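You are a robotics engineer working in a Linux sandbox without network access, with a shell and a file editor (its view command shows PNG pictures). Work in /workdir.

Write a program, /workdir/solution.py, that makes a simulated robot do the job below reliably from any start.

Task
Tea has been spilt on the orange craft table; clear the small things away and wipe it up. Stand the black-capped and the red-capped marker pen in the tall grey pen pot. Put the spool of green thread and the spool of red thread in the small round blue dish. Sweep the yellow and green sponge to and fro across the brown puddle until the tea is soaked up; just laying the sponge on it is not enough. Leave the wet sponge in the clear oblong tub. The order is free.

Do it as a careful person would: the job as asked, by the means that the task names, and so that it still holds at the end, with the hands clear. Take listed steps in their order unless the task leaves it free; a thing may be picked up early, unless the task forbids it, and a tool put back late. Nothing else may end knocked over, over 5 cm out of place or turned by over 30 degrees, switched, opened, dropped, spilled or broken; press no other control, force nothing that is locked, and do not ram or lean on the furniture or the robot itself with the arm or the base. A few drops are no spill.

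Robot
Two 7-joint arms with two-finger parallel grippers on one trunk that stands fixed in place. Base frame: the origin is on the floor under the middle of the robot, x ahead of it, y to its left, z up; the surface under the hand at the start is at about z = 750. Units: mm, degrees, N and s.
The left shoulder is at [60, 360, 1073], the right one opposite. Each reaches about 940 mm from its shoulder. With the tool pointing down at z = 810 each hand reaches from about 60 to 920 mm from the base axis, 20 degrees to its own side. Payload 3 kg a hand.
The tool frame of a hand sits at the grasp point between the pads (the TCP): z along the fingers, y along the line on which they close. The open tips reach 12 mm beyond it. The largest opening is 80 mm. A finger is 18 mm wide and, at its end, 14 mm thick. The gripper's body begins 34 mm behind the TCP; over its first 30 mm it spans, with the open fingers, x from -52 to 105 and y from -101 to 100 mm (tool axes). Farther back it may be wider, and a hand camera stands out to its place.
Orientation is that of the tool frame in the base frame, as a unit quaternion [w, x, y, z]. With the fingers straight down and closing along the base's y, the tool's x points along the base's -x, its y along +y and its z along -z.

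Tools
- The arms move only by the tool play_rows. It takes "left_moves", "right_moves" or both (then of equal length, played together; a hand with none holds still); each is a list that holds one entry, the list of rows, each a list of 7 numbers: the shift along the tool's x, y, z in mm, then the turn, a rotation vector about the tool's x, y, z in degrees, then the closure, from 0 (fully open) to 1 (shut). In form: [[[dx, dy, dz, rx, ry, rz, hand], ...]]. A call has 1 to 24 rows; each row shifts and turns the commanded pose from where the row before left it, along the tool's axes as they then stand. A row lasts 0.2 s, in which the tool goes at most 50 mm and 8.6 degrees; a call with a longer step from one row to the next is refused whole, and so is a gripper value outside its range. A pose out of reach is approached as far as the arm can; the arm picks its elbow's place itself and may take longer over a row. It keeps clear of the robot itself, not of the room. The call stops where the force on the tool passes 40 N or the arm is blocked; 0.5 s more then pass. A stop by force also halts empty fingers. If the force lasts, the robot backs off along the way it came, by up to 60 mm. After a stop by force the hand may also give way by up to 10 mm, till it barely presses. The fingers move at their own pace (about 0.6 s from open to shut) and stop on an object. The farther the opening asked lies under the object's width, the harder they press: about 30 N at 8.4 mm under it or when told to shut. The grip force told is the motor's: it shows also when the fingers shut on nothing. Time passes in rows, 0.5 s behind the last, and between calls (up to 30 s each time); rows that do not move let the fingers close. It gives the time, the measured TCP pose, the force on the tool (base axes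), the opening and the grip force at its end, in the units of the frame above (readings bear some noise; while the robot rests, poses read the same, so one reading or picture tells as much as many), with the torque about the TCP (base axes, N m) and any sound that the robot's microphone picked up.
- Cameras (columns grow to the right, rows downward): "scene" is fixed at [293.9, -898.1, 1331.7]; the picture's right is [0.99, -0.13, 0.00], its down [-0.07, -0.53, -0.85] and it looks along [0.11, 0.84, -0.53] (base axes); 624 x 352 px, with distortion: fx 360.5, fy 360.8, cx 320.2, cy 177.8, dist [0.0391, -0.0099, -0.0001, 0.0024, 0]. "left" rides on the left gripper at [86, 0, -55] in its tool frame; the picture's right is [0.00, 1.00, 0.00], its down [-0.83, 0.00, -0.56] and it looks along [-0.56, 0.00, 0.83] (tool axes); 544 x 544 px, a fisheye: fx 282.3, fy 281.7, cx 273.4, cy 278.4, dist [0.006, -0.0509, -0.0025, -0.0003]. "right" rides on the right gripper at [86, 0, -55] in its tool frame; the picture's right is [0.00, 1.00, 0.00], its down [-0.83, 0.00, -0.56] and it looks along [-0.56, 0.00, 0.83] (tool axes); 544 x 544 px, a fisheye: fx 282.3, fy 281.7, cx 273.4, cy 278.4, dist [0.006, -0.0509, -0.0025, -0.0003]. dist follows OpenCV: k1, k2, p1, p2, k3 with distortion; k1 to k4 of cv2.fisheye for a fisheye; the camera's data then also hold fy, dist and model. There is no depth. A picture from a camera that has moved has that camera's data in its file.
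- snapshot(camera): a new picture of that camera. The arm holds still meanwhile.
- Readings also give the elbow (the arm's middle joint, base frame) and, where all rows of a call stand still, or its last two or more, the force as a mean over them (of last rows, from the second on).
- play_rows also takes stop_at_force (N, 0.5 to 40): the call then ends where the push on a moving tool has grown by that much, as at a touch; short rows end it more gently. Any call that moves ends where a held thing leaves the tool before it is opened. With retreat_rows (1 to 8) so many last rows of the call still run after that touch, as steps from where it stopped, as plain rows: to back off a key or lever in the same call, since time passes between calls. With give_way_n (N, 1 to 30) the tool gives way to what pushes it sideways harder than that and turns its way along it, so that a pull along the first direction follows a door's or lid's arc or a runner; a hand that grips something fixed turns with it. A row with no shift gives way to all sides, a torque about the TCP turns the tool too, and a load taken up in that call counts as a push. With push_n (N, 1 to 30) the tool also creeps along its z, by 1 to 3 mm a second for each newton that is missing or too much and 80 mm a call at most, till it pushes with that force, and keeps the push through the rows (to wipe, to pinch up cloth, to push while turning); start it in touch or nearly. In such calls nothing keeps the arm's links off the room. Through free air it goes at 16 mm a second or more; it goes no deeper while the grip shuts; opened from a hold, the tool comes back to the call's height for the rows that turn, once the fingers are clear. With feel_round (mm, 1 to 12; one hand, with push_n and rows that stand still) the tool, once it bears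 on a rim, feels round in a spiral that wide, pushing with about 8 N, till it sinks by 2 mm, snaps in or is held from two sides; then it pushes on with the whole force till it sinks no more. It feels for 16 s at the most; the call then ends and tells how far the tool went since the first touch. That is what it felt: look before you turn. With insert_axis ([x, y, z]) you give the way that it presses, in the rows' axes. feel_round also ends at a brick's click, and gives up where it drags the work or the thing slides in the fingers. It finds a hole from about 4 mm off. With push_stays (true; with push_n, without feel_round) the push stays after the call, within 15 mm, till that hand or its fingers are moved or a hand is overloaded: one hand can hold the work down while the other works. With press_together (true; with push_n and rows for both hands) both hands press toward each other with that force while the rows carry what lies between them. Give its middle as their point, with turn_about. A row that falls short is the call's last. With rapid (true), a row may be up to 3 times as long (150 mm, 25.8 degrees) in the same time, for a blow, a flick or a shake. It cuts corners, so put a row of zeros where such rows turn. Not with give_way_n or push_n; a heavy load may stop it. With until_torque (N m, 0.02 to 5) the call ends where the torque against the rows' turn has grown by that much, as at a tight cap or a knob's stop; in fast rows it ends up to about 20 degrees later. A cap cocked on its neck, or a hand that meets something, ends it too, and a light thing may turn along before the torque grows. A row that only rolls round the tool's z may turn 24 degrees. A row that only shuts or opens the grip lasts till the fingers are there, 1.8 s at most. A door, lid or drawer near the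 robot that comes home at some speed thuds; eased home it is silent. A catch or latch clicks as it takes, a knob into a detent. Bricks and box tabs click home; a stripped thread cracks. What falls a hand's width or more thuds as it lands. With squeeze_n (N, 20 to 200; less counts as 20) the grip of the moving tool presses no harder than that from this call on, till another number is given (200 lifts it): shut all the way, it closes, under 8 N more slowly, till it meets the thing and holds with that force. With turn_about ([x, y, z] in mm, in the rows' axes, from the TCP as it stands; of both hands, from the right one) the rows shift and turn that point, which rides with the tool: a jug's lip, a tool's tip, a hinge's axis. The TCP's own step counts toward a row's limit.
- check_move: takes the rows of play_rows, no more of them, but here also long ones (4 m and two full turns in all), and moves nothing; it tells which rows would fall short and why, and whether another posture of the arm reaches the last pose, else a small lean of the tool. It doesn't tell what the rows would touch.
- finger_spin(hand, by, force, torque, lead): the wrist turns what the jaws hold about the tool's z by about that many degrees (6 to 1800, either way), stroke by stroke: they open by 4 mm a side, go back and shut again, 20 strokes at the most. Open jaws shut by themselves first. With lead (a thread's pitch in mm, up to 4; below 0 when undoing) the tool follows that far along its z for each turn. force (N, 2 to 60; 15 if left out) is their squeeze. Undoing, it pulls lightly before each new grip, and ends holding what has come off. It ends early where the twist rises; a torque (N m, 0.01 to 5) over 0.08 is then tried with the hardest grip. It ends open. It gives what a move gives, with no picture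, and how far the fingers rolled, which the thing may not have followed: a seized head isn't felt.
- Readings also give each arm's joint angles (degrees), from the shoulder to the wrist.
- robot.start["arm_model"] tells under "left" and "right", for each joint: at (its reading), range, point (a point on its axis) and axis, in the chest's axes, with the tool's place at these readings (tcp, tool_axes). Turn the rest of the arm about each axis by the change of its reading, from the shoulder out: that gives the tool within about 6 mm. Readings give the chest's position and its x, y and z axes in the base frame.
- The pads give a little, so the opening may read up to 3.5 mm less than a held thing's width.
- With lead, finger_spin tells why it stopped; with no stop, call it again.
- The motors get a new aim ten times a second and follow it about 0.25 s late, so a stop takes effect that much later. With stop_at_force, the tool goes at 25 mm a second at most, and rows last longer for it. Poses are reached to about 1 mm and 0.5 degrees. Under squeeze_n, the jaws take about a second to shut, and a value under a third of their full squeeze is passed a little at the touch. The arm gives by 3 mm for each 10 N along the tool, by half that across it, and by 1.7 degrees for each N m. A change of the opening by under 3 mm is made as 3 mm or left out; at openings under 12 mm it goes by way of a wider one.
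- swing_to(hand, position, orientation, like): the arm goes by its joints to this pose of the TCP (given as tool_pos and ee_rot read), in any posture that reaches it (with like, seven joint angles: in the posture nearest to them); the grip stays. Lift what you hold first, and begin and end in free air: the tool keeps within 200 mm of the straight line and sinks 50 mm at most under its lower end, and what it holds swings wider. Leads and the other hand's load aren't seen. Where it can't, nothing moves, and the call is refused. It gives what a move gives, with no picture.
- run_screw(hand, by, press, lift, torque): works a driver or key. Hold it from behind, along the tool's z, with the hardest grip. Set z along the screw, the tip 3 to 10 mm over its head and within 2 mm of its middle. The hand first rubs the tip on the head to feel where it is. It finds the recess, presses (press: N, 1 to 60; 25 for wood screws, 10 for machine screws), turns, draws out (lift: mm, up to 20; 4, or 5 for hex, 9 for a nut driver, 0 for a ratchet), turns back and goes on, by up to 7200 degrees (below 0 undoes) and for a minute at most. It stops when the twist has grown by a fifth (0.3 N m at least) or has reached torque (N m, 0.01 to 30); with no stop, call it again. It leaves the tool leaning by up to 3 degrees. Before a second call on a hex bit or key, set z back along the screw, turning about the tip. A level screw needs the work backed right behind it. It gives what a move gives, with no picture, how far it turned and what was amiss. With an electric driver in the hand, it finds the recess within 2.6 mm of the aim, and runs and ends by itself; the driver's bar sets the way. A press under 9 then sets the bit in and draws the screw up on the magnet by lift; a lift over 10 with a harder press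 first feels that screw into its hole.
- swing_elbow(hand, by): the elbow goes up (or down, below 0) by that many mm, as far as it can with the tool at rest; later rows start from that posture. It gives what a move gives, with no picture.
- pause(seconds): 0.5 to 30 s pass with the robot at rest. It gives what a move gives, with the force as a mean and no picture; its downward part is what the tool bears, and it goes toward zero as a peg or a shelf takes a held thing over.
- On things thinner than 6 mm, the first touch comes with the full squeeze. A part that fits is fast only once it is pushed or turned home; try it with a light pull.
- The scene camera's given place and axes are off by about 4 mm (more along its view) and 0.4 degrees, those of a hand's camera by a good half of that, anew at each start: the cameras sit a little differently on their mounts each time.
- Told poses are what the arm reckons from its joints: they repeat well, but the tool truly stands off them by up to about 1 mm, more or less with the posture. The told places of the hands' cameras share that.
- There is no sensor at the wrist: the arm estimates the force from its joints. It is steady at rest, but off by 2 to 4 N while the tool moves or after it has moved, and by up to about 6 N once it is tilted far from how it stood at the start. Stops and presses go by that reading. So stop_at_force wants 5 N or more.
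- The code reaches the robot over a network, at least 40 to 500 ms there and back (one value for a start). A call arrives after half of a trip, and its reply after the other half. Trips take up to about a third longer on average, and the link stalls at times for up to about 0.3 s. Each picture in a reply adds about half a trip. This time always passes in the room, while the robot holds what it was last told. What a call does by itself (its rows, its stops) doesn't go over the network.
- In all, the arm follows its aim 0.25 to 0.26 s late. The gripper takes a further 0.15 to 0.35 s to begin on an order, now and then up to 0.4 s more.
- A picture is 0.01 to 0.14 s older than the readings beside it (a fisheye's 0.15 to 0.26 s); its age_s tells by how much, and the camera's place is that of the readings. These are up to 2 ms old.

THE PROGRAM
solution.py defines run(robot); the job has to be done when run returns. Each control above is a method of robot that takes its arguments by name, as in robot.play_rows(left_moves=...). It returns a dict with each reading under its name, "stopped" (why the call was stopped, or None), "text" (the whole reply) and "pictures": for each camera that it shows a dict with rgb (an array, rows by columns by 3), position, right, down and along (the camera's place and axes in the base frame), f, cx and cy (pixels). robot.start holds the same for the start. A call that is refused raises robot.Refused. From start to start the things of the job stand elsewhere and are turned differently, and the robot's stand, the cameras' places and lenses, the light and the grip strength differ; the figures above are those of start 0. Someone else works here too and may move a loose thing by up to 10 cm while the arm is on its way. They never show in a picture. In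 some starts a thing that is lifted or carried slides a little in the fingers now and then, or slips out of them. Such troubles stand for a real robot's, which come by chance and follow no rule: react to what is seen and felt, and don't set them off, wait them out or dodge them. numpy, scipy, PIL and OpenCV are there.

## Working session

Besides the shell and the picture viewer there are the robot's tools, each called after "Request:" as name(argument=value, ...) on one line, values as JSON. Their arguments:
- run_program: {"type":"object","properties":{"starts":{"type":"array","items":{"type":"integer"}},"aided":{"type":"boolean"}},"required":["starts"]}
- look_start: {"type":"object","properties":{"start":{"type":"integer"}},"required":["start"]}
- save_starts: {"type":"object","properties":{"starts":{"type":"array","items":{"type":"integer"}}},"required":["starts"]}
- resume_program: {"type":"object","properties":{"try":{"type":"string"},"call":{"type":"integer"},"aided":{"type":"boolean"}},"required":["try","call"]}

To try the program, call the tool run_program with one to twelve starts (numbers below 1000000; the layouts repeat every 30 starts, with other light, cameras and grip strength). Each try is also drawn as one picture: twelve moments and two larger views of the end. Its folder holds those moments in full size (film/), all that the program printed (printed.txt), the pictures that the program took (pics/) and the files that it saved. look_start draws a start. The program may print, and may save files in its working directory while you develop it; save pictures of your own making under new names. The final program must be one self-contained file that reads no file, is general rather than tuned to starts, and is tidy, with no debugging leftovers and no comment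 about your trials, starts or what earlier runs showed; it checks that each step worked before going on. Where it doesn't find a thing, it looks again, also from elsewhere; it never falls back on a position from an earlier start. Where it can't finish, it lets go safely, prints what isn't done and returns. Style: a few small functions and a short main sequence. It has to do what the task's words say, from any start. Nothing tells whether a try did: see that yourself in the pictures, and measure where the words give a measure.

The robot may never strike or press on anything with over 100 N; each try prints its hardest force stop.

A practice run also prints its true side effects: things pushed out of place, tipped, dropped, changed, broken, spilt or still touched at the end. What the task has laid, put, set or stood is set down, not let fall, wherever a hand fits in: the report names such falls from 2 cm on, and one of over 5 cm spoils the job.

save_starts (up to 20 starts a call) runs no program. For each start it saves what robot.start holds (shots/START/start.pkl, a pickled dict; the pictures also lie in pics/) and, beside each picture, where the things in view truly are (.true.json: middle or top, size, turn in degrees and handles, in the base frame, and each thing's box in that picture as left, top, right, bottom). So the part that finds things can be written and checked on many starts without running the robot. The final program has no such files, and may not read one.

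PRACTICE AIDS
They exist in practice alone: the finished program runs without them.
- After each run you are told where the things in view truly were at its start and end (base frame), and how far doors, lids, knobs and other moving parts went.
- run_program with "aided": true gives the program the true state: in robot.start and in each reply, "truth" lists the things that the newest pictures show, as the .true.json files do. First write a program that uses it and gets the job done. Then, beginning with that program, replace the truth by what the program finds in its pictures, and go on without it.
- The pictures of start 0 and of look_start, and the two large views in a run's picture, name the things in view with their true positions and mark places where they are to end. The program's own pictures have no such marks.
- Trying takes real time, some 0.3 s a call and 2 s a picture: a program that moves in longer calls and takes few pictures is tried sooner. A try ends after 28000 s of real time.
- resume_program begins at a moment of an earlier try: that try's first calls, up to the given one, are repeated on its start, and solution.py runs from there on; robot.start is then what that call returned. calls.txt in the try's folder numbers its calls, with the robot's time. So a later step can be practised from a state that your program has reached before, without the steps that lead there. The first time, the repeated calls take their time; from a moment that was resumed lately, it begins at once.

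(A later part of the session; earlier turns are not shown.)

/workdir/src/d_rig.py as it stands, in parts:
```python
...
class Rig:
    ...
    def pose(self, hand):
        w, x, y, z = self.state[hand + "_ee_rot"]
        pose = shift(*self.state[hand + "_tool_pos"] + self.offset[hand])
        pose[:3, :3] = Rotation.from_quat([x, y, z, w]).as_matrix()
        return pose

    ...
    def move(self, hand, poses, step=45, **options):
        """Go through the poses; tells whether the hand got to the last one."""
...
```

Request:
run_program(starts=[41,42,43,44], aided=true)

```text
start 41: the program ran to its end; ended at 475 s after 192 calls; force stops 0; side effects: none; picture: runs/012_start41/film.png
truly, at the start (base frame, mm): marker pen middle [567.0, 151.0, 759.0], turned 120.0 degrees; pen pot middle [552.0, 665.0, 799.0], turned 1.0 degrees; marker pen middle [643.0, 303.0, 759.0], turned 118.0 degrees; thread spool middle [816.0, -282.0, 771.0], turned -26.0 degrees; dish for yarn ends middle [668.0, -366.0, 773.0], turned 86.0 degrees; thread spool middle [570.0, -34.0, 771.0], turned 19.0 degrees; sponge middle [563.0, -141.0, 766.0]; plastic tub middle [702.0, -517.0, 780.0], turned 178.0 degrees
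truly, at the end (base frame, mm): marker pen middle [552.0, 658.0, 816.0], turned -125.0 degrees; pen pot middle [552.0, 665.0, 799.0], turned 1.0 degrees; marker pen middle [536.0, 669.0, 818.0], turned -124.0 degrees; thread spool middle [647.0, -367.0, 779.0], turned -26.0 degrees; dish for yarn ends middle [668.0, -366.0, 773.0], turned 86.0 degrees; thread spool middle [679.0, -366.0, 779.0], turned 18.0 degrees; sponge middle [691.0, -517.0, 770.0]; plastic tub middle [702.0, -517.0, 780.0], turned 178.0 degrees
429 l move{'step': 25} n2 -> (612,-148,818) lean(-22,12) yaw60 err1.1 ok F[-1  1 -1] w80.0/0.1 q5-7 [ 5 46 91] model b51 r77 sp64
PUT_AWAY ['sponge']  (call 171, cpu 49)
  PICK ['right', 'sponge']  (call 171, cpu 49)
    #173 t437 l move n16 -> (481,479,1102) lean(0,10) yaw0 err2.5 ok F[ 0 -2 -2] w80.0/0.1 q5-7 [  1  76 -17] model b76 r-14 sp262
    option c22 (594,-178,778) lean(0,-0) yaw60 op80
    #175 t442 r move n9 -> (595,-177,879) lean(0,-0) yaw60 err1.9 ok F[-1 -1 -1] w80.0/0.1 q5-7 [ -9  37 -35] model b37 r-41 sp242
    glance ['right', 'sponge']
      #176 look 35 right 
      find sponge: (611.6,-147.7,766.0) z[0.00,0.00,1.00] L0.60 err [1.6 1.3 0. ]
    option c9 (596,-176,779) lean(0,-0) yaw61 op80
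    #178 t448 r move{'stop_at_force': 10} n2 -> (596,-176,779) lean(0,-0) yaw61 err0.3 ok F[-2 -1 -1] w80.0/0.1 q5-7 [-15  26 -32] model b26 r-42 sp232
    #179 fingers 47 -> w48.2 f3.5
    #180 t451 r move{'step': 20} n1 -> (596,-176,808) lean(0,-0) yaw61 err1.4 ok F[-2  0 -2] w48.0/3.8 q5-7 [-13  29 -33] model b29 r-42 sp237
  option c65 (698,-517,829) lean(2,33) yaw-3 op76
  #182 t455 r move n10 -> (698,-518,939) lean(0,-2) yaw-3 err0.5 ok F[ 0 -1 -3] w48.0/2.9 q5-7 [  2  49 -13] model b49 r-12 sp152
  glance ['right', 'tub']
    #183 look 36 right tub L0.70
    find tub: (703.7,-516.8,780.5) z[0.00,0.00,1.00] L0.84 err [1.7 0.2 0.5]
  option c52 (696,-517,829) lean(1,33) yaw-2 op76
  LET_DOWN ['right']  (call 184, cpu 51)
    #185 t458 r move n1 -> (696,-516,938) lean(1,33) yaw-2 err1.0 ok F[-1  0 -3] w48.0/3.5 q5-7 [ -3 104 -11] model b104 r-9 sp23
    #186 t463 r move{'stop_at_force': 10} n2 -> (696,-517,836) lean(1,33) yaw-2 err0.7 ok F[-1 -1 -3] w48.0/3.0 q5-7 [ -3  94 -10] model b94 r-9 sp28
    #187 t465 r move{'step': 1.5, 'stop_at_force': 6} n1 -> (695,-517,829) lean(1,33) yaw-2 err0.6 ok F[-2  0 -3] w48.0/3.0 q5-7 [ -3  94 -10] model b94 r-9 sp28
    #188 look 37 right tub L0.62
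    #189 fingers 76 -> w76.0 f0.0
    #190 t470 r move{'step': 25} n2 -> (698,-518,939) lean(1,-2) yaw-3 err1.2 ok F[-1  0  0] w76.0/0.0 q5-7 [  2  49 -13] model b49 r-12 sp151
  inspect ['right', 'sponge']
    #191 look 38 right 
    find tub: (703.5,-516.7,780.5) z[0.00,0.00,1.00] L0.84 err [1.5 0.3 0.5]
    find sponge: (693.4,-517.0,770.0) z[0.00,0.00,1.00] L0.77 err [2.4 0.  0. ]
#192 t475 r move n7 -> (480,-479,1099) lean(-0,10) yaw-0 err1.5 ok F[ 0 -1 -2] w76.0/0.0 q5-7 [ -3  76 -13] model b76 r-14 sp264
not done: tea is left
calls 192 pictures 38 cpu 52

start 42: the program ran to its end; ended at 625 s after 221 calls; force stops 0; side effects: sponge is still touched; picture: runs/012_start42/film.png
truly, at the start (base frame, mm): marker pen middle [761.0, 255.0, 759.0], turned 122.0 degrees; pen pot middle [613.0, 463.0, 799.0], turned 160.0 degrees; marker pen middle [684.0, 123.0, 759.0], turned 91.0 degrees; thread spool middle [838.0, -81.0, 771.0], turned -94.0 degrees; dish for yarn ends middle [718.0, -558.0, 773.0], turned -142.0 degrees; thread spool middle [635.0, -30.0, 771.0], turned -103.0 degrees; sponge middle [788.0, -205.0, 766.0]; plastic tub middle [805.0, -366.0, 780.0], turned -116.0 degrees
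truly, at the end (base frame, mm): marker pen middle [605.0, 453.0, 819.0], turned -141.0 degrees; pen pot middle [613.0, 463.0, 799.0], turned 160.0 degrees; marker pen middle [601.0, 472.0, 817.0], turned -147.0 degrees; thread spool middle [838.0, -81.0, 771.0], turned -94.0 degrees; dish for yarn ends middle [718.0, -558.0, 773.0], turned -142.0 degrees; thread spool middle [707.0, -551.0, 779.0], turned -151.0 degrees; sponge middle [792.0, -143.0, 778.0]; plastic tub middle [805.0, -366.0, 780.0], turned -116.0 degrees; embroidery frame middle [1145.0, -79.0, 787.0], turned 90.0 degrees
lean(-0,-1) yaw150 op40
  #202 t579 r move n3 -> (702,-549,885) lean(-0,-1) yaw150 err0.6 ok F[-3 -2 -1] w26.4/38.8 q5-7 [ -36   53 -145] model b46 r-166 sp140
  glance ['right', 'dish']
    held red spool: [-1.5 -0.  24.9] tilt-0.7 -> [-4.6 -0.  26.5] tilt-2.6 L0.65
    #203 look 67 right dish L0.80
    find dish: (716.6,-557.4,773.0) z[0.00,0.00,1.00] L0.80 err [-1.4  0.6  0. ]
  option c37 (704,-550,810) lean(-1,-2) yaw150 op40
  LET_DOWN ['right']  (call 204, cpu 159)
    #205 t585 r move{'stop_at_force': 10} n2 -> (705,-550,817) lean(-1,-2) yaw150 err0.3 ok F[-2  0  0] w26.4/38.5 q5-7 [ -42   45 -142] model b37 r-165 sp142
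    #206 t587 r move{'step': 1.5, 'stop_at_force': 6} n1 -> (704,-551,810) lean(-1,-2) yaw150 err0.7 ok F[-3 -1 -3] w26.4/39.1 q5-7 [ -42   45 -142] model b36 r-166 sp141
    held red spool: [-4.6 -0.  26.5] tilt-2.6 -> [-4.1 -0.  26.4] tilt-2.0 L0.62
    #207 look 68 right dish L0.47
    #208 fingers 40 -> w40.3 f0.1
    #209 t591 r move{'step': 25} n2 -> (703,-549,885) lean(-0,-0) yaw150 err0.5 ok F[-2  0 -2] w40.3/0.2 q5-7 [ -35   53 -146] model b47 r-166 sp139
  inspect ['right', 'red spool']
    #210 look 69 right 
    find dish: (716.8,-557.4,773.0) z[0.00,0.00,1.00] L0.83 err [-1.2  0.6  0. ]
    find red spool: (706.3,-551.3,779.2) z[0.00,0.00,1.00] L0.63 err [-0.7 -0.3  0.2]
WIPE_UP []  (call 210, cpu 161)
  PICK ['left', 'sponge']  (call 210, cpu 161)
    #212 t600 r move n10 -> (480,-479,1099) lean(0,10) yaw-0 err1.0 ok F[-1  2 -1] w40.3/0.0 q5-7 [ 10  76 -24] model b76 r-14 sp263
    !! best_option OutOfReach('the left hand has no way there')
    !! pick OutOfReach('the left hand has no way there')
  PICK ['right', 'sponge']  (call 212, cpu 161)
    option c149 (784,-205,774) lean(-6,-4) yaw34 op80
    #214 t605 r move n9 -> (784,-204,874) lean(-6,-4) yaw33 err0.7 ok F[-2  0 -2] w80.0/0.1 q5-7 [-44  61   2] model b52 r-15 sp75
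    glance ['right', 'sponge']
      #215 look 70 right 
      find sponge: (786.4,-205.8,766.0) z[0.00,0.00,1.00] L0.76 err [-1.6 -0.8  0. ]
    option c139 (786,-205,774) lean(-6,-4) yaw33 op80
    #217 t611 r move{'stop_at_force': 10} n2 -> (786,-206,774) lean(-6,-4) yaw33 err0.4 ok F[-3 -1 -1] w80.0/0.0 q5-7 [-48  55   4] model b45 r-13 sp66
    #218 fingers 47 -> w48.4 f4.9
    #219 t615 r move{'step': 20} n1 -> (786,-206,804) lean(-6,-4) yaw33 err0.9 ok F[-2 -1 -3] w48.4/4.4 q5-7 [-47  56   3] model b47 r-14 sp70
  SWEEP_TEA ['right']  (call 219, cpu 162)
CAPPED
calls 221 pictures 70 cpu 170

start 43: the program ran to its end; ended at 621 s after 277 calls; force stops 0; side effects: none; picture: runs/012_start43/film.png
truly, at the start (base frame, mm): marker pen middle [710.0, 205.0, 759.0], turned 1.0 degrees; pen pot middle [643.0, 642.0, 799.0], turned -98.0 degrees; marker pen middle [826.0, 404.0, 759.0], turned -135.0 degrees; thread spool middle [722.0, -312.0, 771.0], turned 100.0 degrees; dish for yarn ends middle [676.0, -468.0, 773.0], turned 93.0 degrees; thread spool middle [801.0, 73.0, 771.0], turned 89.0 degrees; sponge middle [757.0, -231.0, 766.0]; plastic tub middle [630.0, -300.0, 780.0], turned 90.0 degrees
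truly, at the end (base frame, mm): marker pen middle [611.0, -112.0, 759.0], turned 31.0 degrees; pen pot middle [643.0, 642.0, 799.0], turned -98.0 degrees; marker pen middle [826.0, 404.0, 759.0], turned -135.0 degrees; thread spool middle [722.0, -312.0, 771.0], turned 100.0 degrees; dish for yarn ends middle [676.0, -468.0, 773.0], turned 93.0 degrees; thread spool middle [801.0, 73.0, 771.0], turned 89.0 degrees; sponge middle [757.0, -231.0, 766.0]; plastic tub middle [630.0, -300.0, 780.0], turned 90.0 degrees; red yarn middle [895.0, 561.0, 753.0]; white yarn scrap middle [1099.0, 400.0, 760.0]; punch needle middle [1092.0, 399.0, 764.0], turned 170.0 degrees; punch needle middle [1099.0, 364.0, 764.0], turned 168.0 degrees; punch needle middle [1101.0, 333.0, 764.0], turned 171.0 degrees; red yarn scrap middle [1111.0, 368.0, 758.0]; yarn skein middle [864.0, 750.0, 790.0], turned 90.0 degrees; black yarn middle [1112.0, 646.0, 754.0]
0,6) yaw0 err0.8 ok F[-2  0 -1] w79.9/0.1 q5-7 [44 76 22] model b68 r36 sp29
    glance ['left', 'black pen']
      #256 look 77 left 
      find black pen: (610.5,-109.8,758.0) z[1.00,0.01,-0.00] L0.85 err [-1.5  2.2 -1. ]
    option c22 (658,-109,765) lean(-0,6) yaw0 op46
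    #258 t584 l move{'stop_at_force': 10} n2 -> (657,-109,765) lean(-0,6) yaw0 err0.2 ok F[0 1 0] w45.9/0.0 q5-7 [46 70 22] model b62 r35 sp23
    #259 fingers 0 -> w19.0 f25.4
    #260 t587 l move{'step': 20} n1 -> (658,-110,794) lean(-0,6) yaw0 err0.5 ok F[-1  3 -1] w19.0/25.3 q5-7 [45 71 22] model b63 r35 sp26
  check: left hand would fall short: row 22 (row 22: joint 1, 5 at its end (1 is at the shoulder); short by 66.0 mm and 0.0 degrees; another posture of the arm reaches the last pose)
  check: left hand would fall short: row 18, 19, 20, 21, 22 (row 18: joint 1 at its end (1 is at the shoulder); short by 9.0 mm and 1.0 degrees; another posture of the arm reaches the last pose)
  option c34 (627,654,867) lean(-40,-70) yaw-30 op32
  #265 t596 l move n19 -> (627,654,1018) lean(-40,-70) yaw-30 err1.3 ok F[-1 -1  1] w19.0/25.0 q5-7 [ 121  101 -129] model b71 r-138 sp215
  glance ['left', 'pot']
    held black pen: [46.   0.  11.7] tilt84.0 -> [45.7  0.  13.8] tilt82.9 L0.56
    #266 look 78 left pot L0.00
    find pot: NONE
  !! put_away Setback('the pot is not where it was')
SET_ASIDE ['left']  (call 266, cpu 160)
  held black pen: [45.7  0.  13.8] tilt82.9 -> [45.7  0.  13.9] tilt82.8 L0.56
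  #267 look 79 left pot L0.00
  option c94 (651,-86,766) lean(-4,6) yaw30 op44
  #270 t607 l move n19 -> (651,-87,812) lean(-4,6) yaw30 err1.5 ok F[0 1 0] w19.0/24.6 q5-7 [67 75 40] model b56 r61 sp55
  LET_DOWN ['left']  (call 270, cpu 161)
    #271 t610 l move{'stop_at_force': 10} n2 -> (651,-86,773) lean(-3,6) yaw30 err0.4 ok F[1 0 0] w19.0/25.1 q5-7 [68 73 40] model b54 r61 sp49
    #272 t611 l move{'step': 1.5, 'stop_at_force': 6} n1 -> (650,-87,766) lean(-4,6) yaw30 err0.4 ok F[ 3 -1  1] w19.0/24.8 q5-7 [69 72 40] model b53 r61 sp50
    held black pen: [45.7  0.  13.9] tilt82.8 -> [45.4  0.  13. ] tilt84.2 L0.81
    #273 look 80 left pot L0.00
    #274 fingers 44 -> w44.2 f0.1
    #275 t615 l move{'step': 25} n2 -> (651,-87,812) lean(-4,6) yaw30 err0.8 ok F[ 1  0 -1] w44.2/0.1 q5-7 [67 76 40] model b57 r61 sp53
PUT_AWAY ['red pen']  (call 275, cpu 161)
  PICK ['left', 'red pen']  (call 275, cpu 161)
    option c27 (792,370,767) lean(29,-28) yaw-134 op46
CAPPED
calls 277 pictures 80 cpu 162

start 44: the program ran to its end; ended at 614 s after 222 calls; force stops 0; side effects: none; picture: runs/012_start44/film.png
truly, at the start (base frame, mm): marker pen middle [539.0, 251.0, 759.0], turned -78.0 degrees; pen pot middle [691.0, 662.0, 799.0], turned 157.0 degrees; marker pen middle [730.0, 121.0, 759.0], turned -64.0 degrees; thread spool middle [682.0, -174.0, 771.0], turned 179.0 degrees; dish for yarn ends middle [694.0, -327.0, 773.0], turned -75.0 degrees; thread spool middle [598.0, -148.0, 771.0], turned 179.0 degrees; sponge middle [751.0, -74.0, 766.0]; plastic tub middle [542.0, -315.0, 780.0], turned 6.0 degrees
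truly, at the end (base frame, mm): marker pen middle [692.0, 649.0, 818.0], turned -79.0 degrees; pen pot middle [691.0, 662.0, 799.0], turned 157.0 degrees; marker pen middle [668.0, 658.0, 821.0], turned -51.0 degrees; thread spool middle [674.0, -328.0, 779.0], turned -174.0 degrees; dish for yarn ends middle [694.0, -327.0, 773.0], turned -75.0 degrees; thread spool middle [712.0, -328.0, 779.0], turned 179.0 degrees; sponge middle [533.0, -316.0, 770.0]; plastic tub middle [542.0, -315.0, 780.0], turned 6.0 degrees
 -> (573,-110,820) lean(-0,-0) yaw0 err0.8 ok F[-1  1  0] w79.9/0.1 q5-7 [-23  47  56] model b44 r43 sp111
PUT_AWAY ['sponge']  (call 201, cpu 91)
  PICK ['right', 'sponge']  (call 201, cpu 91)
    #203 t572 l move n16 -> (478,482,1099) lean(-0,10) yaw0 err3.2 ok F[-1  2  0] w79.9/0.1 q5-7 [  0  75 -17] model b75 r-14 sp265
    option c21 (538,-110,781) lean(0,-0) yaw-0 op80
    #205 t578 r move n11 -> (538,-109,880) lean(-0,0) yaw-0 err1.3 ok F[0 0 1] w79.9/0.0 q5-7 [-15  36  38] model b35 r28 sp266
    glance ['right', 'sponge']
      #206 look 50 right 
      find sponge: (570.7,-110.5,766.0) z[0.00,0.00,1.00] L0.60 err [ 1.7 -0.5  0. ]
      find green spool: NONE
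    option c12 (539,-110,779) lean(-0,-0) yaw-0 op80
    #208 t585 r move{'stop_at_force': 10} n2 -> (539,-111,780) lean(0,-0) yaw-0 err1.1 ok F[2 1 1] w79.9/0.0 q5-7 [-26  25  46] model b22 r27 sp260
    #209 fingers 47 -> w47.9 f3.6
    #210 t589 r move{'step': 20} n1 -> (539,-110,809) lean(0,-0) yaw-0 err0.9 ok F[ 2  1 -1] w47.6/3.3 q5-7 [-22  28  43] model b26 r27 sp264
  option c57 (545,-316,829) lean(-5,47) yaw6 op76
  #212 t593 r move n7 -> (544,-316,940) lean(-1,12) yaw6 err0.8 ok F[ 0  0 -1] w47.6/3.4 q5-7 [-4 56  2] model b56 r-0 sp267
  glance ['right', 'tub']
    #213 look 51 right tub L0.67
    find tub: (543.6,-315.3,780.5) z[0.00,0.00,1.00] L0.75 err [ 1.6 -0.3  0.5]
  option c48 (543,-315,829) lean(-5,47) yaw6 op76
  LET_DOWN ['right']  (call 214, cpu 93)
    #215 t596 r move n1 -> (543,-315,940) lean(-5,47) yaw6 err0.3 ok F[-1 -1  0] w47.6/2.9 q5-7 [ -9 100   8] model b100 r-0 sp138
    #216 t602 r move{'stop_at_force': 10} n2 -> (543,-315,836) lean(-5,47) yaw7 err0.7 ok F[-1  0  0] w47.6/3.9 q5-7 [-12  90   9] model b89 r-1 sp141
    #217 t604 r move{'step': 1.5, 'stop_at_force': 6} n1 -> (542,-315,830) lean(-5,47) yaw7 err1.2 ok F[-1 -1  2] w47.9/3.8 q5-7 [-12  90   9] model b89 r-1 sp141
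    #218 look 52 right tub L0.37
    #219 fingers 76 -> w75.8 f0.1
    #220 t609 r move{'step': 25} n2 -> (545,-316,940) lean(-1,12) yaw6 err0.5 ok F[1 0 1] w75.8/0.0 q5-7 [-4 56  2] model b57 r-1 sp266
  inspect ['right', 'sponge']
    #221 look 53 right 
    find tub: (543.6,-315.1,780.5) z[0.00,0.00,1.00] L0.80 err [ 1.6 -0.1  0.5]
    find sponge: (535.7,-315.9,766.0) z[0.00,0.00,1.00] L0.86 err [ 2.7  0.1 -4. ]
#222 t614 r move n6 -> (478,-480,1099) lean(0,10) yaw-0 err1.9 ok F[1 0 0] w75.8/0.1 q5-7 [  2  75 -18] model b75 r-14 sp265
not done: tea is left
calls 222 pictures 53 cpu 94
```

```bash
cd /workdir; cat /tmp/ev4.txt; cat > dev/log.sh <<'EOF'
#!/bin/bash
# short log: drops routine moves
grep -vE "^ *#[0-9]+ t[0-9]+ . move.* ok " /workdir/runs/*$1*/printed.txt | grep -vE "^ *(glance|inspect)|^ *#[0-9]+ look [0-9]+ (left|right) $" | sed -E 's/STOPPED stopped in row [0-9]+ \((left|right) hand\): /STOP /; s/; the commanded pose.*//' | cut -c1-${2:-150}
EOF
chmod +x dev/log.sh; dev/log.sh 012_start41
```

```text
40 pot:0.74(-1,-0) dish:0.90(-0,-1) tub:0.86(-1,-2) black:0.84(-0,-1) red p:0.86(-0,0) green:0.80(-1,-2) red s:0.84(-0,-1)/F0.40@628,263 spong:0.73(-1,-2) 1137 18s
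41 pot:0.76(2,-4) dish:0.88(2,-0) tub:0.84(3,-1) black:0.75(2,-4) red p:0.82(0,-4) green:0.64(2,-1) red s:0.75(2,-1) spong:0.80(2,-2) 1167 17s
42 pot:0.78(-3,2) dish:0.89(-2,0) tub:0.82(-2,-1) black:0.76(-5,0)/F0.43@128,-358 red p:0.81(-5,1) green:0.65(-3,1) red s:0.82(-3,-0) spong:0.73(-4,-1) 1350 12s
43 pot:0.75(-0,3) dish:0.88(-1,-0) tub:0.86(-0,0) black:0.73(-0,-0) red p:0.60(-0,-0) green:0.76(-2,-1) red s:0.79(-0,-0) spong:0.76(-1,-0) 1208 13s
44 pot:0.76(1,-2) dish:0.90(3,-1) tub:0.76(3,-0) black:0.87(3,-2) red p:0.83(3,-2) green:0.74(3,-1) red s:0.81(3,-1)/F0.40@746,88 spong:0.83(3,-1) 1210 14s
45 pot:0.79(-1,-0) dish:0.88(-1,-0) tub:0.80(1,-1) black:0.79(1,0) red p:0.77(0,1) green:0.71(-0,0) red s:0.82(-1,0)/F0.47@867,318 spong:0.76(-1,-1) 1198 20s
46 pot:0.73(3,-0) dish:0.77(-3,2) tub:0.74(-3,2) black:0.78(-0,-4) red p:0.72(-1,-4) green:0.76(-3,2) red s:0.62(-2,1) spong:0.61(-4,-1) 1242 15s
47 pot:0.78(1,-2) dish:0.87(-2,-1) tub:0.86(-1,-1) black:0.76(1,-1) red p:0.84(0,-2) green:0.79(-1,-1) red s:0.82(-1,-1) spong:0.74(-1,-2) 1200 28s
48 pot:0.82(2,-1) dish:0.87(-2,-2) tub:0.85(-0,-2) black:0.80(-1,-2) red p:0.88(2,-2) green:0.74(-1,-2) red s:0.82(-0,-3) spong:0.82(-1,-3) 1216 35s
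49 pot:0.78(-1,-2) dish:0.87(1,-2) tub:0.78(2,-2) black:0.81(-1,0)/F0.42@126,349 red p:0.82(-1,-3) green:0.75(1,-2) red s:0.71(-0,-3) spong:0.62(-1,-3) 1085 12s
50 pot:0.83(-2,-0) dish:0.75(-5,-1) tub:0.84(-3,-2) black:0.83(-2,-0) red p:0.80(-5,-1) green:0.75(-3,-1) red s:0.76(-4,-1) spong:0.83(-4,-1) 1213 12s
51 pot:0.77(-1,-2) dish:0.82(0,-0) tub:0.83(1,-2) black:0.77(-1,-2)/F0.43@134,-350 red p:0.82(0,-1) green:0.75(1,-1) red s:0.75(-0,-0)/F0.40@767,479 spong:0.82(-0,-1) 1100 12s
52 pot:0.81(-0,0) dish:0.80(-1,-1) tub:0.80(0,-3) black:0.88(-1,0)/F0.40@129,348 red p:0.88(-1,-3) green:0.74(-0,-1) red s:0.79(-0,-1) spong:0.79(-1,-1) 1151 13s
53 pot:0.75(1,4) dish:0.84(-2,2) tub:0.75(-2,2) black:0.80(1,4) red p:0.80(1,2) green:0.79(-1,2) red s:0.83(-1,2)/F0.46@813,297 spong:0.68(-3,1) 1174 14s
54 pot:0.80(-0,2) dish:0.87(1,0) tub:0.85(-0,1) black:0.86(-2,0)/F0.40@128,349 red p:0.90(-1,2) green:0.76(1,0) red s:0.82(1,0) spong:0.87(2,0) 1324 13s
55 pot:0.75(-3,0) dish:0.88(-3,-3) tub:0.75(-1,-2) black:0.87(-2,0) red p:0.90(-2,-2) green:0.74(-1,-3) red s:0.84(-0,-1) spong:0.82(-1,-2) 1265 15s
56 pot:0.79(-2,2) dish:0.86(-2,1) tub:0.82(-0,-0) black:0.82(-1,-0) red p:0.88(-3,1) green:0.76(-2,-1) red s:0.80(-1,2) spong:0.82(-2,0) 1272 15s
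57 pot:0.72(0,2) dish:0.91(-1,-1) tub:0.86(0,-1) black:0.86(-0,1)/F0.41@128,347 red p:0.83(-2,-2) green:0.77(-1,-2) red s:0.82(-1,-2) spong:0.77(-1,-2) 1289 14s
58 pot:0.77(2,0) dish:0.80(-1,-1) tub:0.75(-1,-3) black:0.85(1,-3) red p:0.88(-1,-1) green:0.75(-1,-1) red s:0.73(-1,-1) spong:0.70(-1,-2) 1022 15s
59 pot:0.77(-0,-0) dish:0.80(-1,1) tub:0.82(1,-1) black:0.79(-1,1) red p:0.68(-3,-1) green:0.77(0,-0) red s:0.81(-0,0) spong:0.70(-1,-1) 1117 13s
60 pot:0.80(-1,2) dish:0.87(-0,-1) tub:0.81(0,-1) black:0.88(-1,0) red p:0.89(1,1) green:0.81(-0,-1) red s:0.80(0,-1) spong:0.76(1,-0) 1287 12s
61 pot:0.77(-1,1) dish:0.85(-0,2) tub:0.83(1,1)/F0.42@847,-568 black:0.72(2,-1) red p:0.76(1,1) green:0.75(-0,1) red s:0.83(-1,1) spong:0.79(-1,1) 1255 13s
62 pot:0.81(1,-0) dish:0.86(-0,-1) tub:0.80(1,-1) black:0.91(1,-2) red p:0.83(0,1) green:0.78(-1,-1) red s:0.80(-1,-1)/F0.42@766,262 spong:0.80(-0,-1) 1105 13s
63 pot:0.76(-1,-0) dish:0.87(-1,-1) tub:0.79(0,-1) black:0.86(-1,1) red p:0.83(-1,-0) green:0.77(-1,0) red s:0.79(-1,-0)/F0.39@779,319 spong:0.77(-1,-0) 1139 13s
64 pot:0.73(-1,1) dish:0.89(-1,2) tub:0.85(-2,2) black:0.85(-1,-0) red p:0.84(-2,1) green:0.83(-1,2) red s:0.82(-0,2) spong:0.86(-1,3) 1200 12s
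65 pot:0.81(-1,-1) dish:0.85(-2,1) tub:0.83(-1,0) black:0.83(-0,-0) red p:0.86(-2,-1) green:0.70(-2,-2) red s:0.83(-1,-0) spong:0.82(-2,-1) 1235 12s
66 pot:0.78(0,2) dish:0.84(-3,-0) tub:0.78(-1,1) black:0.82(-2,-0) red p:0.80(-2,3) green:0.71(-2,1) red s:0.74(-3,-1) spong:0.77(-1,1) 1233 13s
67 pot:0.79(1,0)/F0.39@450,-480 dish:0.87(2,2) tub:0.81(2,2) black:0.86(1,-1) red p:0.84(3,0) green:0.78(1,1) red s:0.82(2,-0) spong:0.72(3,0) 1211 11s
68 pot:0.71(-0,4) dish:0.81(-1,2) tub:0.87(0,1) black:0.86(-2,3)/F0.39@129,350 red p:0.87(-2,1) green:0.75(-0,0) red s:0.84(-0,1) spong:0.78(-1,1) 1213 12s
69 pot:0.81(-0,0) dish:0.88(0,1) tub:0.82(2,0) black:0.85(-1,-1) red p:0.84(-2,1) green:0.80(-0,0) red s:0.76(-0,1) spong:0.85(0,-0) 1225 12s
survey []
  find pot: (553.3,661.6,799.0) z[0.00,0.00,1.00] L0.77 err [ 1.3 -3.4  0. ]
  find dish: (670.5,-366.1,773.0) z[0.00,0.00,1.00] L0.90 err [ 2.5 -0.1  0. ]
  find tub: (705.4,-517.7,780.5) z[0.00,0.00,1.00] L0.85 err [ 3.4 -0.7  0.5]
  find black pen: (568.2,147.3,759.0) z[-0.49,0.87,0.00] L0.86 err [ 1.2 -3.7  0. ]
  find red pen: (642.9,298.9,759.0) z[-0.46,0.89,0.00] L0.90 err [-0.1 -4.1  0. ]
  find green spool: (818.5,-283.0,771.5) z[0.00,0.00,1.00] L0.72 err [ 2.5 -1.   0.5]
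  find red spool: (571.8,-35.2,771.5) z[0.00,0.00,1.00] L0.84 err [ 1.8 -1.2  0.5]
  find sponge: (565.2,-142.7,766.0) z[0.00,0.00,1.00] L0.87 err [ 2.2 -1.7  0. ]
  tea 2 spots (np.float64(-24.0), np.float64(594.0))
PUT_AWAY ['black pen']  (call 12, cpu 21)
  PICK ['left', 'black pen']  (call 12, cpu 21)
    option c38 (545,188,767) lean(-35,-20) yaw119 op46
      find black pen: (567.9,150.1,759.0) z[-0.50,0.86,0.00] L0.82 err [ 0.9 -0.9  0. ]
    option c22 (544,191,767) lean(-35,-20) yaw120 op46
    #18 fingers 0 -> w19.1 f32.7
  option c21 (549,657,868) lean(-25,25) yaw-135 op32
    held black pen: [31.1  0.  36. ] tilt50.0 -> [31.7 -0.  36. ] tilt44.8 L0.54
    #23 look 8 left pot L0.38
    find pot: (551.7,664.1,799.0) z[0.00,0.00,1.00] L0.58 err [-0.3 -0.9  0. ]
  option c5 (544,656,868) lean(-22,22) yaw-135 op32
  LET_DOWN ['left']  (call 24, cpu 23)
    held black pen: [31.7 -0.  36. ] tilt44.8 -> [31.5 -0.  36.2] tilt44.7 L0.35
    #27 look 9 left pot L0.36
    #28 fingers 32 -> w32.2 f0.0
    find pot: (551.9,663.8,799.0) z[0.00,0.00,1.00] L0.52 err [-0.1 -1.2  0. ]
    find black pen: (544.6,655.6,809.2) z[-0.46,-0.46,0.76] L0.52 err [ 1.6 -0.4 -9.8]
PUT_AWAY ['red pen']  (call 30, cpu 26)
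  PICK ['left', 'red pen']  (call 30, cpu 26)
    option c19 (621,341,767) lean(-35,-18) yaw118 op46
      find red pen: (643.2,302.7,759.0) z[-0.47,0.88,0.00] L0.83 err [ 0.2 -0.3  0. ]
    option c1 (621,344,767) lean(-35,-19) yaw118 op46
    #37 fingers 0 -> w19.3 f33.4
  option c59 (534,677,868) lean(-28,28) yaw-135 op32
    held red pen: [31.1  0.  36. ] tilt50.0 -> [29.6 -0.  41.2] tilt49.6 L0.55
    #42 look 12 left pot L0.49
    find pot: (551.9,664.3,799.0) z[0.00,0.00,1.00] L0.51 err [-0.1 -0.7  0. ]
  option c37 (537,680,869) lean(-27,27) yaw-135 op32
  LET_DOWN ['left']  (call 43, cpu 29)
    held red pen: [29.6 -0.  41.2] tilt49.6 -> [29.7  0.  41. ] tilt50.0 L0.40
    #46 look 13 left pot L0.32
    #47 fingers 32 -> w32.3 f0.1
    find pot: (552.1,664.1,799.0) z[0.00,0.00,1.00] L0.46 err [ 0.1 -0.9  0. ]
    find red pen: (537.3,668.0,818.9) z[-0.24,-0.36,0.90] L0.61 err [ 1.3 -1.   0.9]
PUT_AWAY ['green spool']  (call 49, cpu 30)
  PICK ['right', 'green spool']  (call 49, cpu 30)
    option c9 (818,-283,795) lean(0,-0) yaw-0 op58
      find green spool: (817.3,-281.9,771.5) z[0.00,0.00,1.00] L0.75 err [1.3 0.1 0.5]
    option c0 (817,-282,795) lean(0,-0) yaw-0 op58
    #56 fingers 0 -> w26.5 f33.3
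  option c55 (688,-366,810) lean(0,-0) yaw-0 op40
    held green spool: [ 0.   0.  23.5] tilt0.0 -> [ 0.1  0.  23.9] tilt-1.0 L0.59
    #60 look 16 right dish L0.71
    find dish: (670.9,-365.8,773.0) z[0.00,0.00,1.00] L0.75 err [2.9 0.2 0. ]
  option c49 (654,-366,810) lean(0,1) yaw-0 op40
    held green spool: [ 0.1  0.  23.9] tilt-1.0 -> [ 0.4 -0.  23.7] tilt-0.8 L0.57
    #63 look 17 right dish L0.67
    find dish: (671.1,-365.9,773.0) z[0.00,0.00,1.00] L0.69 err [3.1 0.1 0. ]
  option c52 (654,-366,810) lean(0,1) yaw-0 op40
  LET_DOWN ['right']  (call 64, cpu 33)
    held green spool NOT SEEN L0.24
    #67 look 18 right dish L0.50
    #68 fingers 40 -> w40.6 f0.0
    find dish: (671.0,-365.8,773.0) z[0.00,0.00,1.00] L0.70 err [3.  0.2 0. ]
    find green spool: (653.3,-366.6,779.2) z[0.00,0.00,1.00] L0.63 err [2.3 0.4 0.2]
PUT_AWAY ['red spool']  (call 70, cpu 35)
  PICK ['right', 'red spool']  (call 70, cpu 35)
    option c4 (572,-35,795) lean(0,-0) yaw-0 op58
      find red spool: (571.3,-33.4,771.5) z[0.00,0.00,1.00] L0.78 err [1.3 0.6 0.5]
    option c4 (571,-33,795) lean(0,-0) yaw-0 op58
    #76 fingers 0 -> w26.5 f32.4
  option c60 (688,-366,810) lean(0,-0) yaw-0 op40
    held red spool: [ 0.   0.  23.5] tilt0.0 -> [-3.5 -0.  25.5] tilt-2.3 L0.62
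    #80 look 21 right dish L0.71
    find dish: (670.7,-365.6,773.0) z[0.00,0.00,1.00] L0.74 err [2.7 0.4 0. ]
  option c47 (686,-366,810) lean(0,2) yaw-0 op40
  LET_DOWN ['right']  (call 81, cpu 37)
    held red spool NOT SEEN L0.34
    #84 look 22 right dish L0.61
    #85 fingers 40 -> w40.6 f0.0
    find dish: (670.5,-365.6,773.0) z[0.00,0.00,1.00] L0.76 err [2.5 0.4 0. ]
    find red spool: (683.8,-366.5,771.5) z[0.00,0.00,1.00] L0.52 err [ 4.8 -0.5 -7.5]
WIPE_UP []  (call 87, cpu 39)
  PICK ['left', 'sponge']  (call 87, cpu 39)
    option c38 (566,-144,774) lean(23,9) yaw-70 op80
      find sponge: (562.6,-141.3,766.0) z[0.00,0.00,1.00] L0.83 err [-0.4 -0.3  0. ]
    option c19 (563,-143,774) lean(23,9) yaw-70 op80
    #95 fingers 47 -> w48.4 f5.4
  SWEEP_TEA ['left']  (call 96, cpu 39)
  tea 2 spots (np.float64(106.19269102990035), np.float64(858.6295681063123))
  SWEEP_TEA ['left']  (call 127, cpu 44)
  tea 2 spots (np.float64(46.192691029900345), np.float64(864.6295681063123))
  SWEEP_TEA ['left']  (call 132, cpu 45)
  tea 2 spots (np.float64(-13.807308970099655), np.float64(858.6295681063123))
  SWEEP_TEA ['left']  (call 137, cpu 45)
  tea 2 spots (np.float64(4.192691029900345), np.float64(858.6295681063123))
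  SWEEP_TEA ['left']  (call 142, cpu 46)
  tea 2 spots (np.float64(28.192691029900345), np.float64(858.6295681063123))
  SWEEP_TEA ['left']  (call 147, cpu 46)
  tea 2 spots (np.float64(100.19269102990035), np.float64(858.6295681063123))
  SWEEP_TEA ['left']  (call 152, cpu 47)
  tea 2 spots (np.float64(58.192691029900345), np.float64(864.6295681063123))
  SWEEP_TEA ['left']  (call 157, cpu 48)
  tea 2 spots (np.float64(82.19269102990035), np.float64(864.6295681063123))
SET_ASIDE ['left']  (call 162, cpu 48)
  #163 look 33 left tub L0.00
  option c108 (611,-149,773) lean(-22,12) yaw60 op80
  LET_DOWN ['left']  (call 166, cpu 49)
    #169 look 34 left tub L0.00
    #170 fingers 80 -> w80.0 f0.1
PUT_AWAY ['sponge']  (call 171, cpu 49)
  PICK ['right', 'sponge']  (call 171, cpu 49)
    option c22 (594,-178,778) lean(0,-0) yaw60 op80
      find sponge: (611.6,-147.7,766.0) z[0.00,0.00,1.00] L0.60 err [1.6 1.3 0. ]
    option c9 (596,-176,779) lean(0,-0) yaw61 op80
    #179 fingers 47 -> w48.2 f3.5
  option c65 (698,-517,829) lean(2,33) yaw-3 op76
    #183 look 36 right tub L0.70
    find tub: (703.7,-516.8,780.5) z[0.00,0.00,1.00] L0.84 err [1.7 0.2 0.5]
  option c52 (696,-517,829) lean(1,33) yaw-2 op76
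  LET_DOWN ['right']  (call 184, cpu 51)
    #188 look 37 right tub L0.62
    #189 fingers 76 -> w76.0 f0.0
    find tub: (703.5,-516.7,780.5) z[0.00,0.00,1.00] L0.84 err [1.5 0.3 0.5]
    find sponge: (693.4,-517.0,770.0) z[0.00,0.00,1.00] L0.77 err [2.4 0.  0. ]
not done: tea is left
calls 192 pictures 38 cpu 52
```

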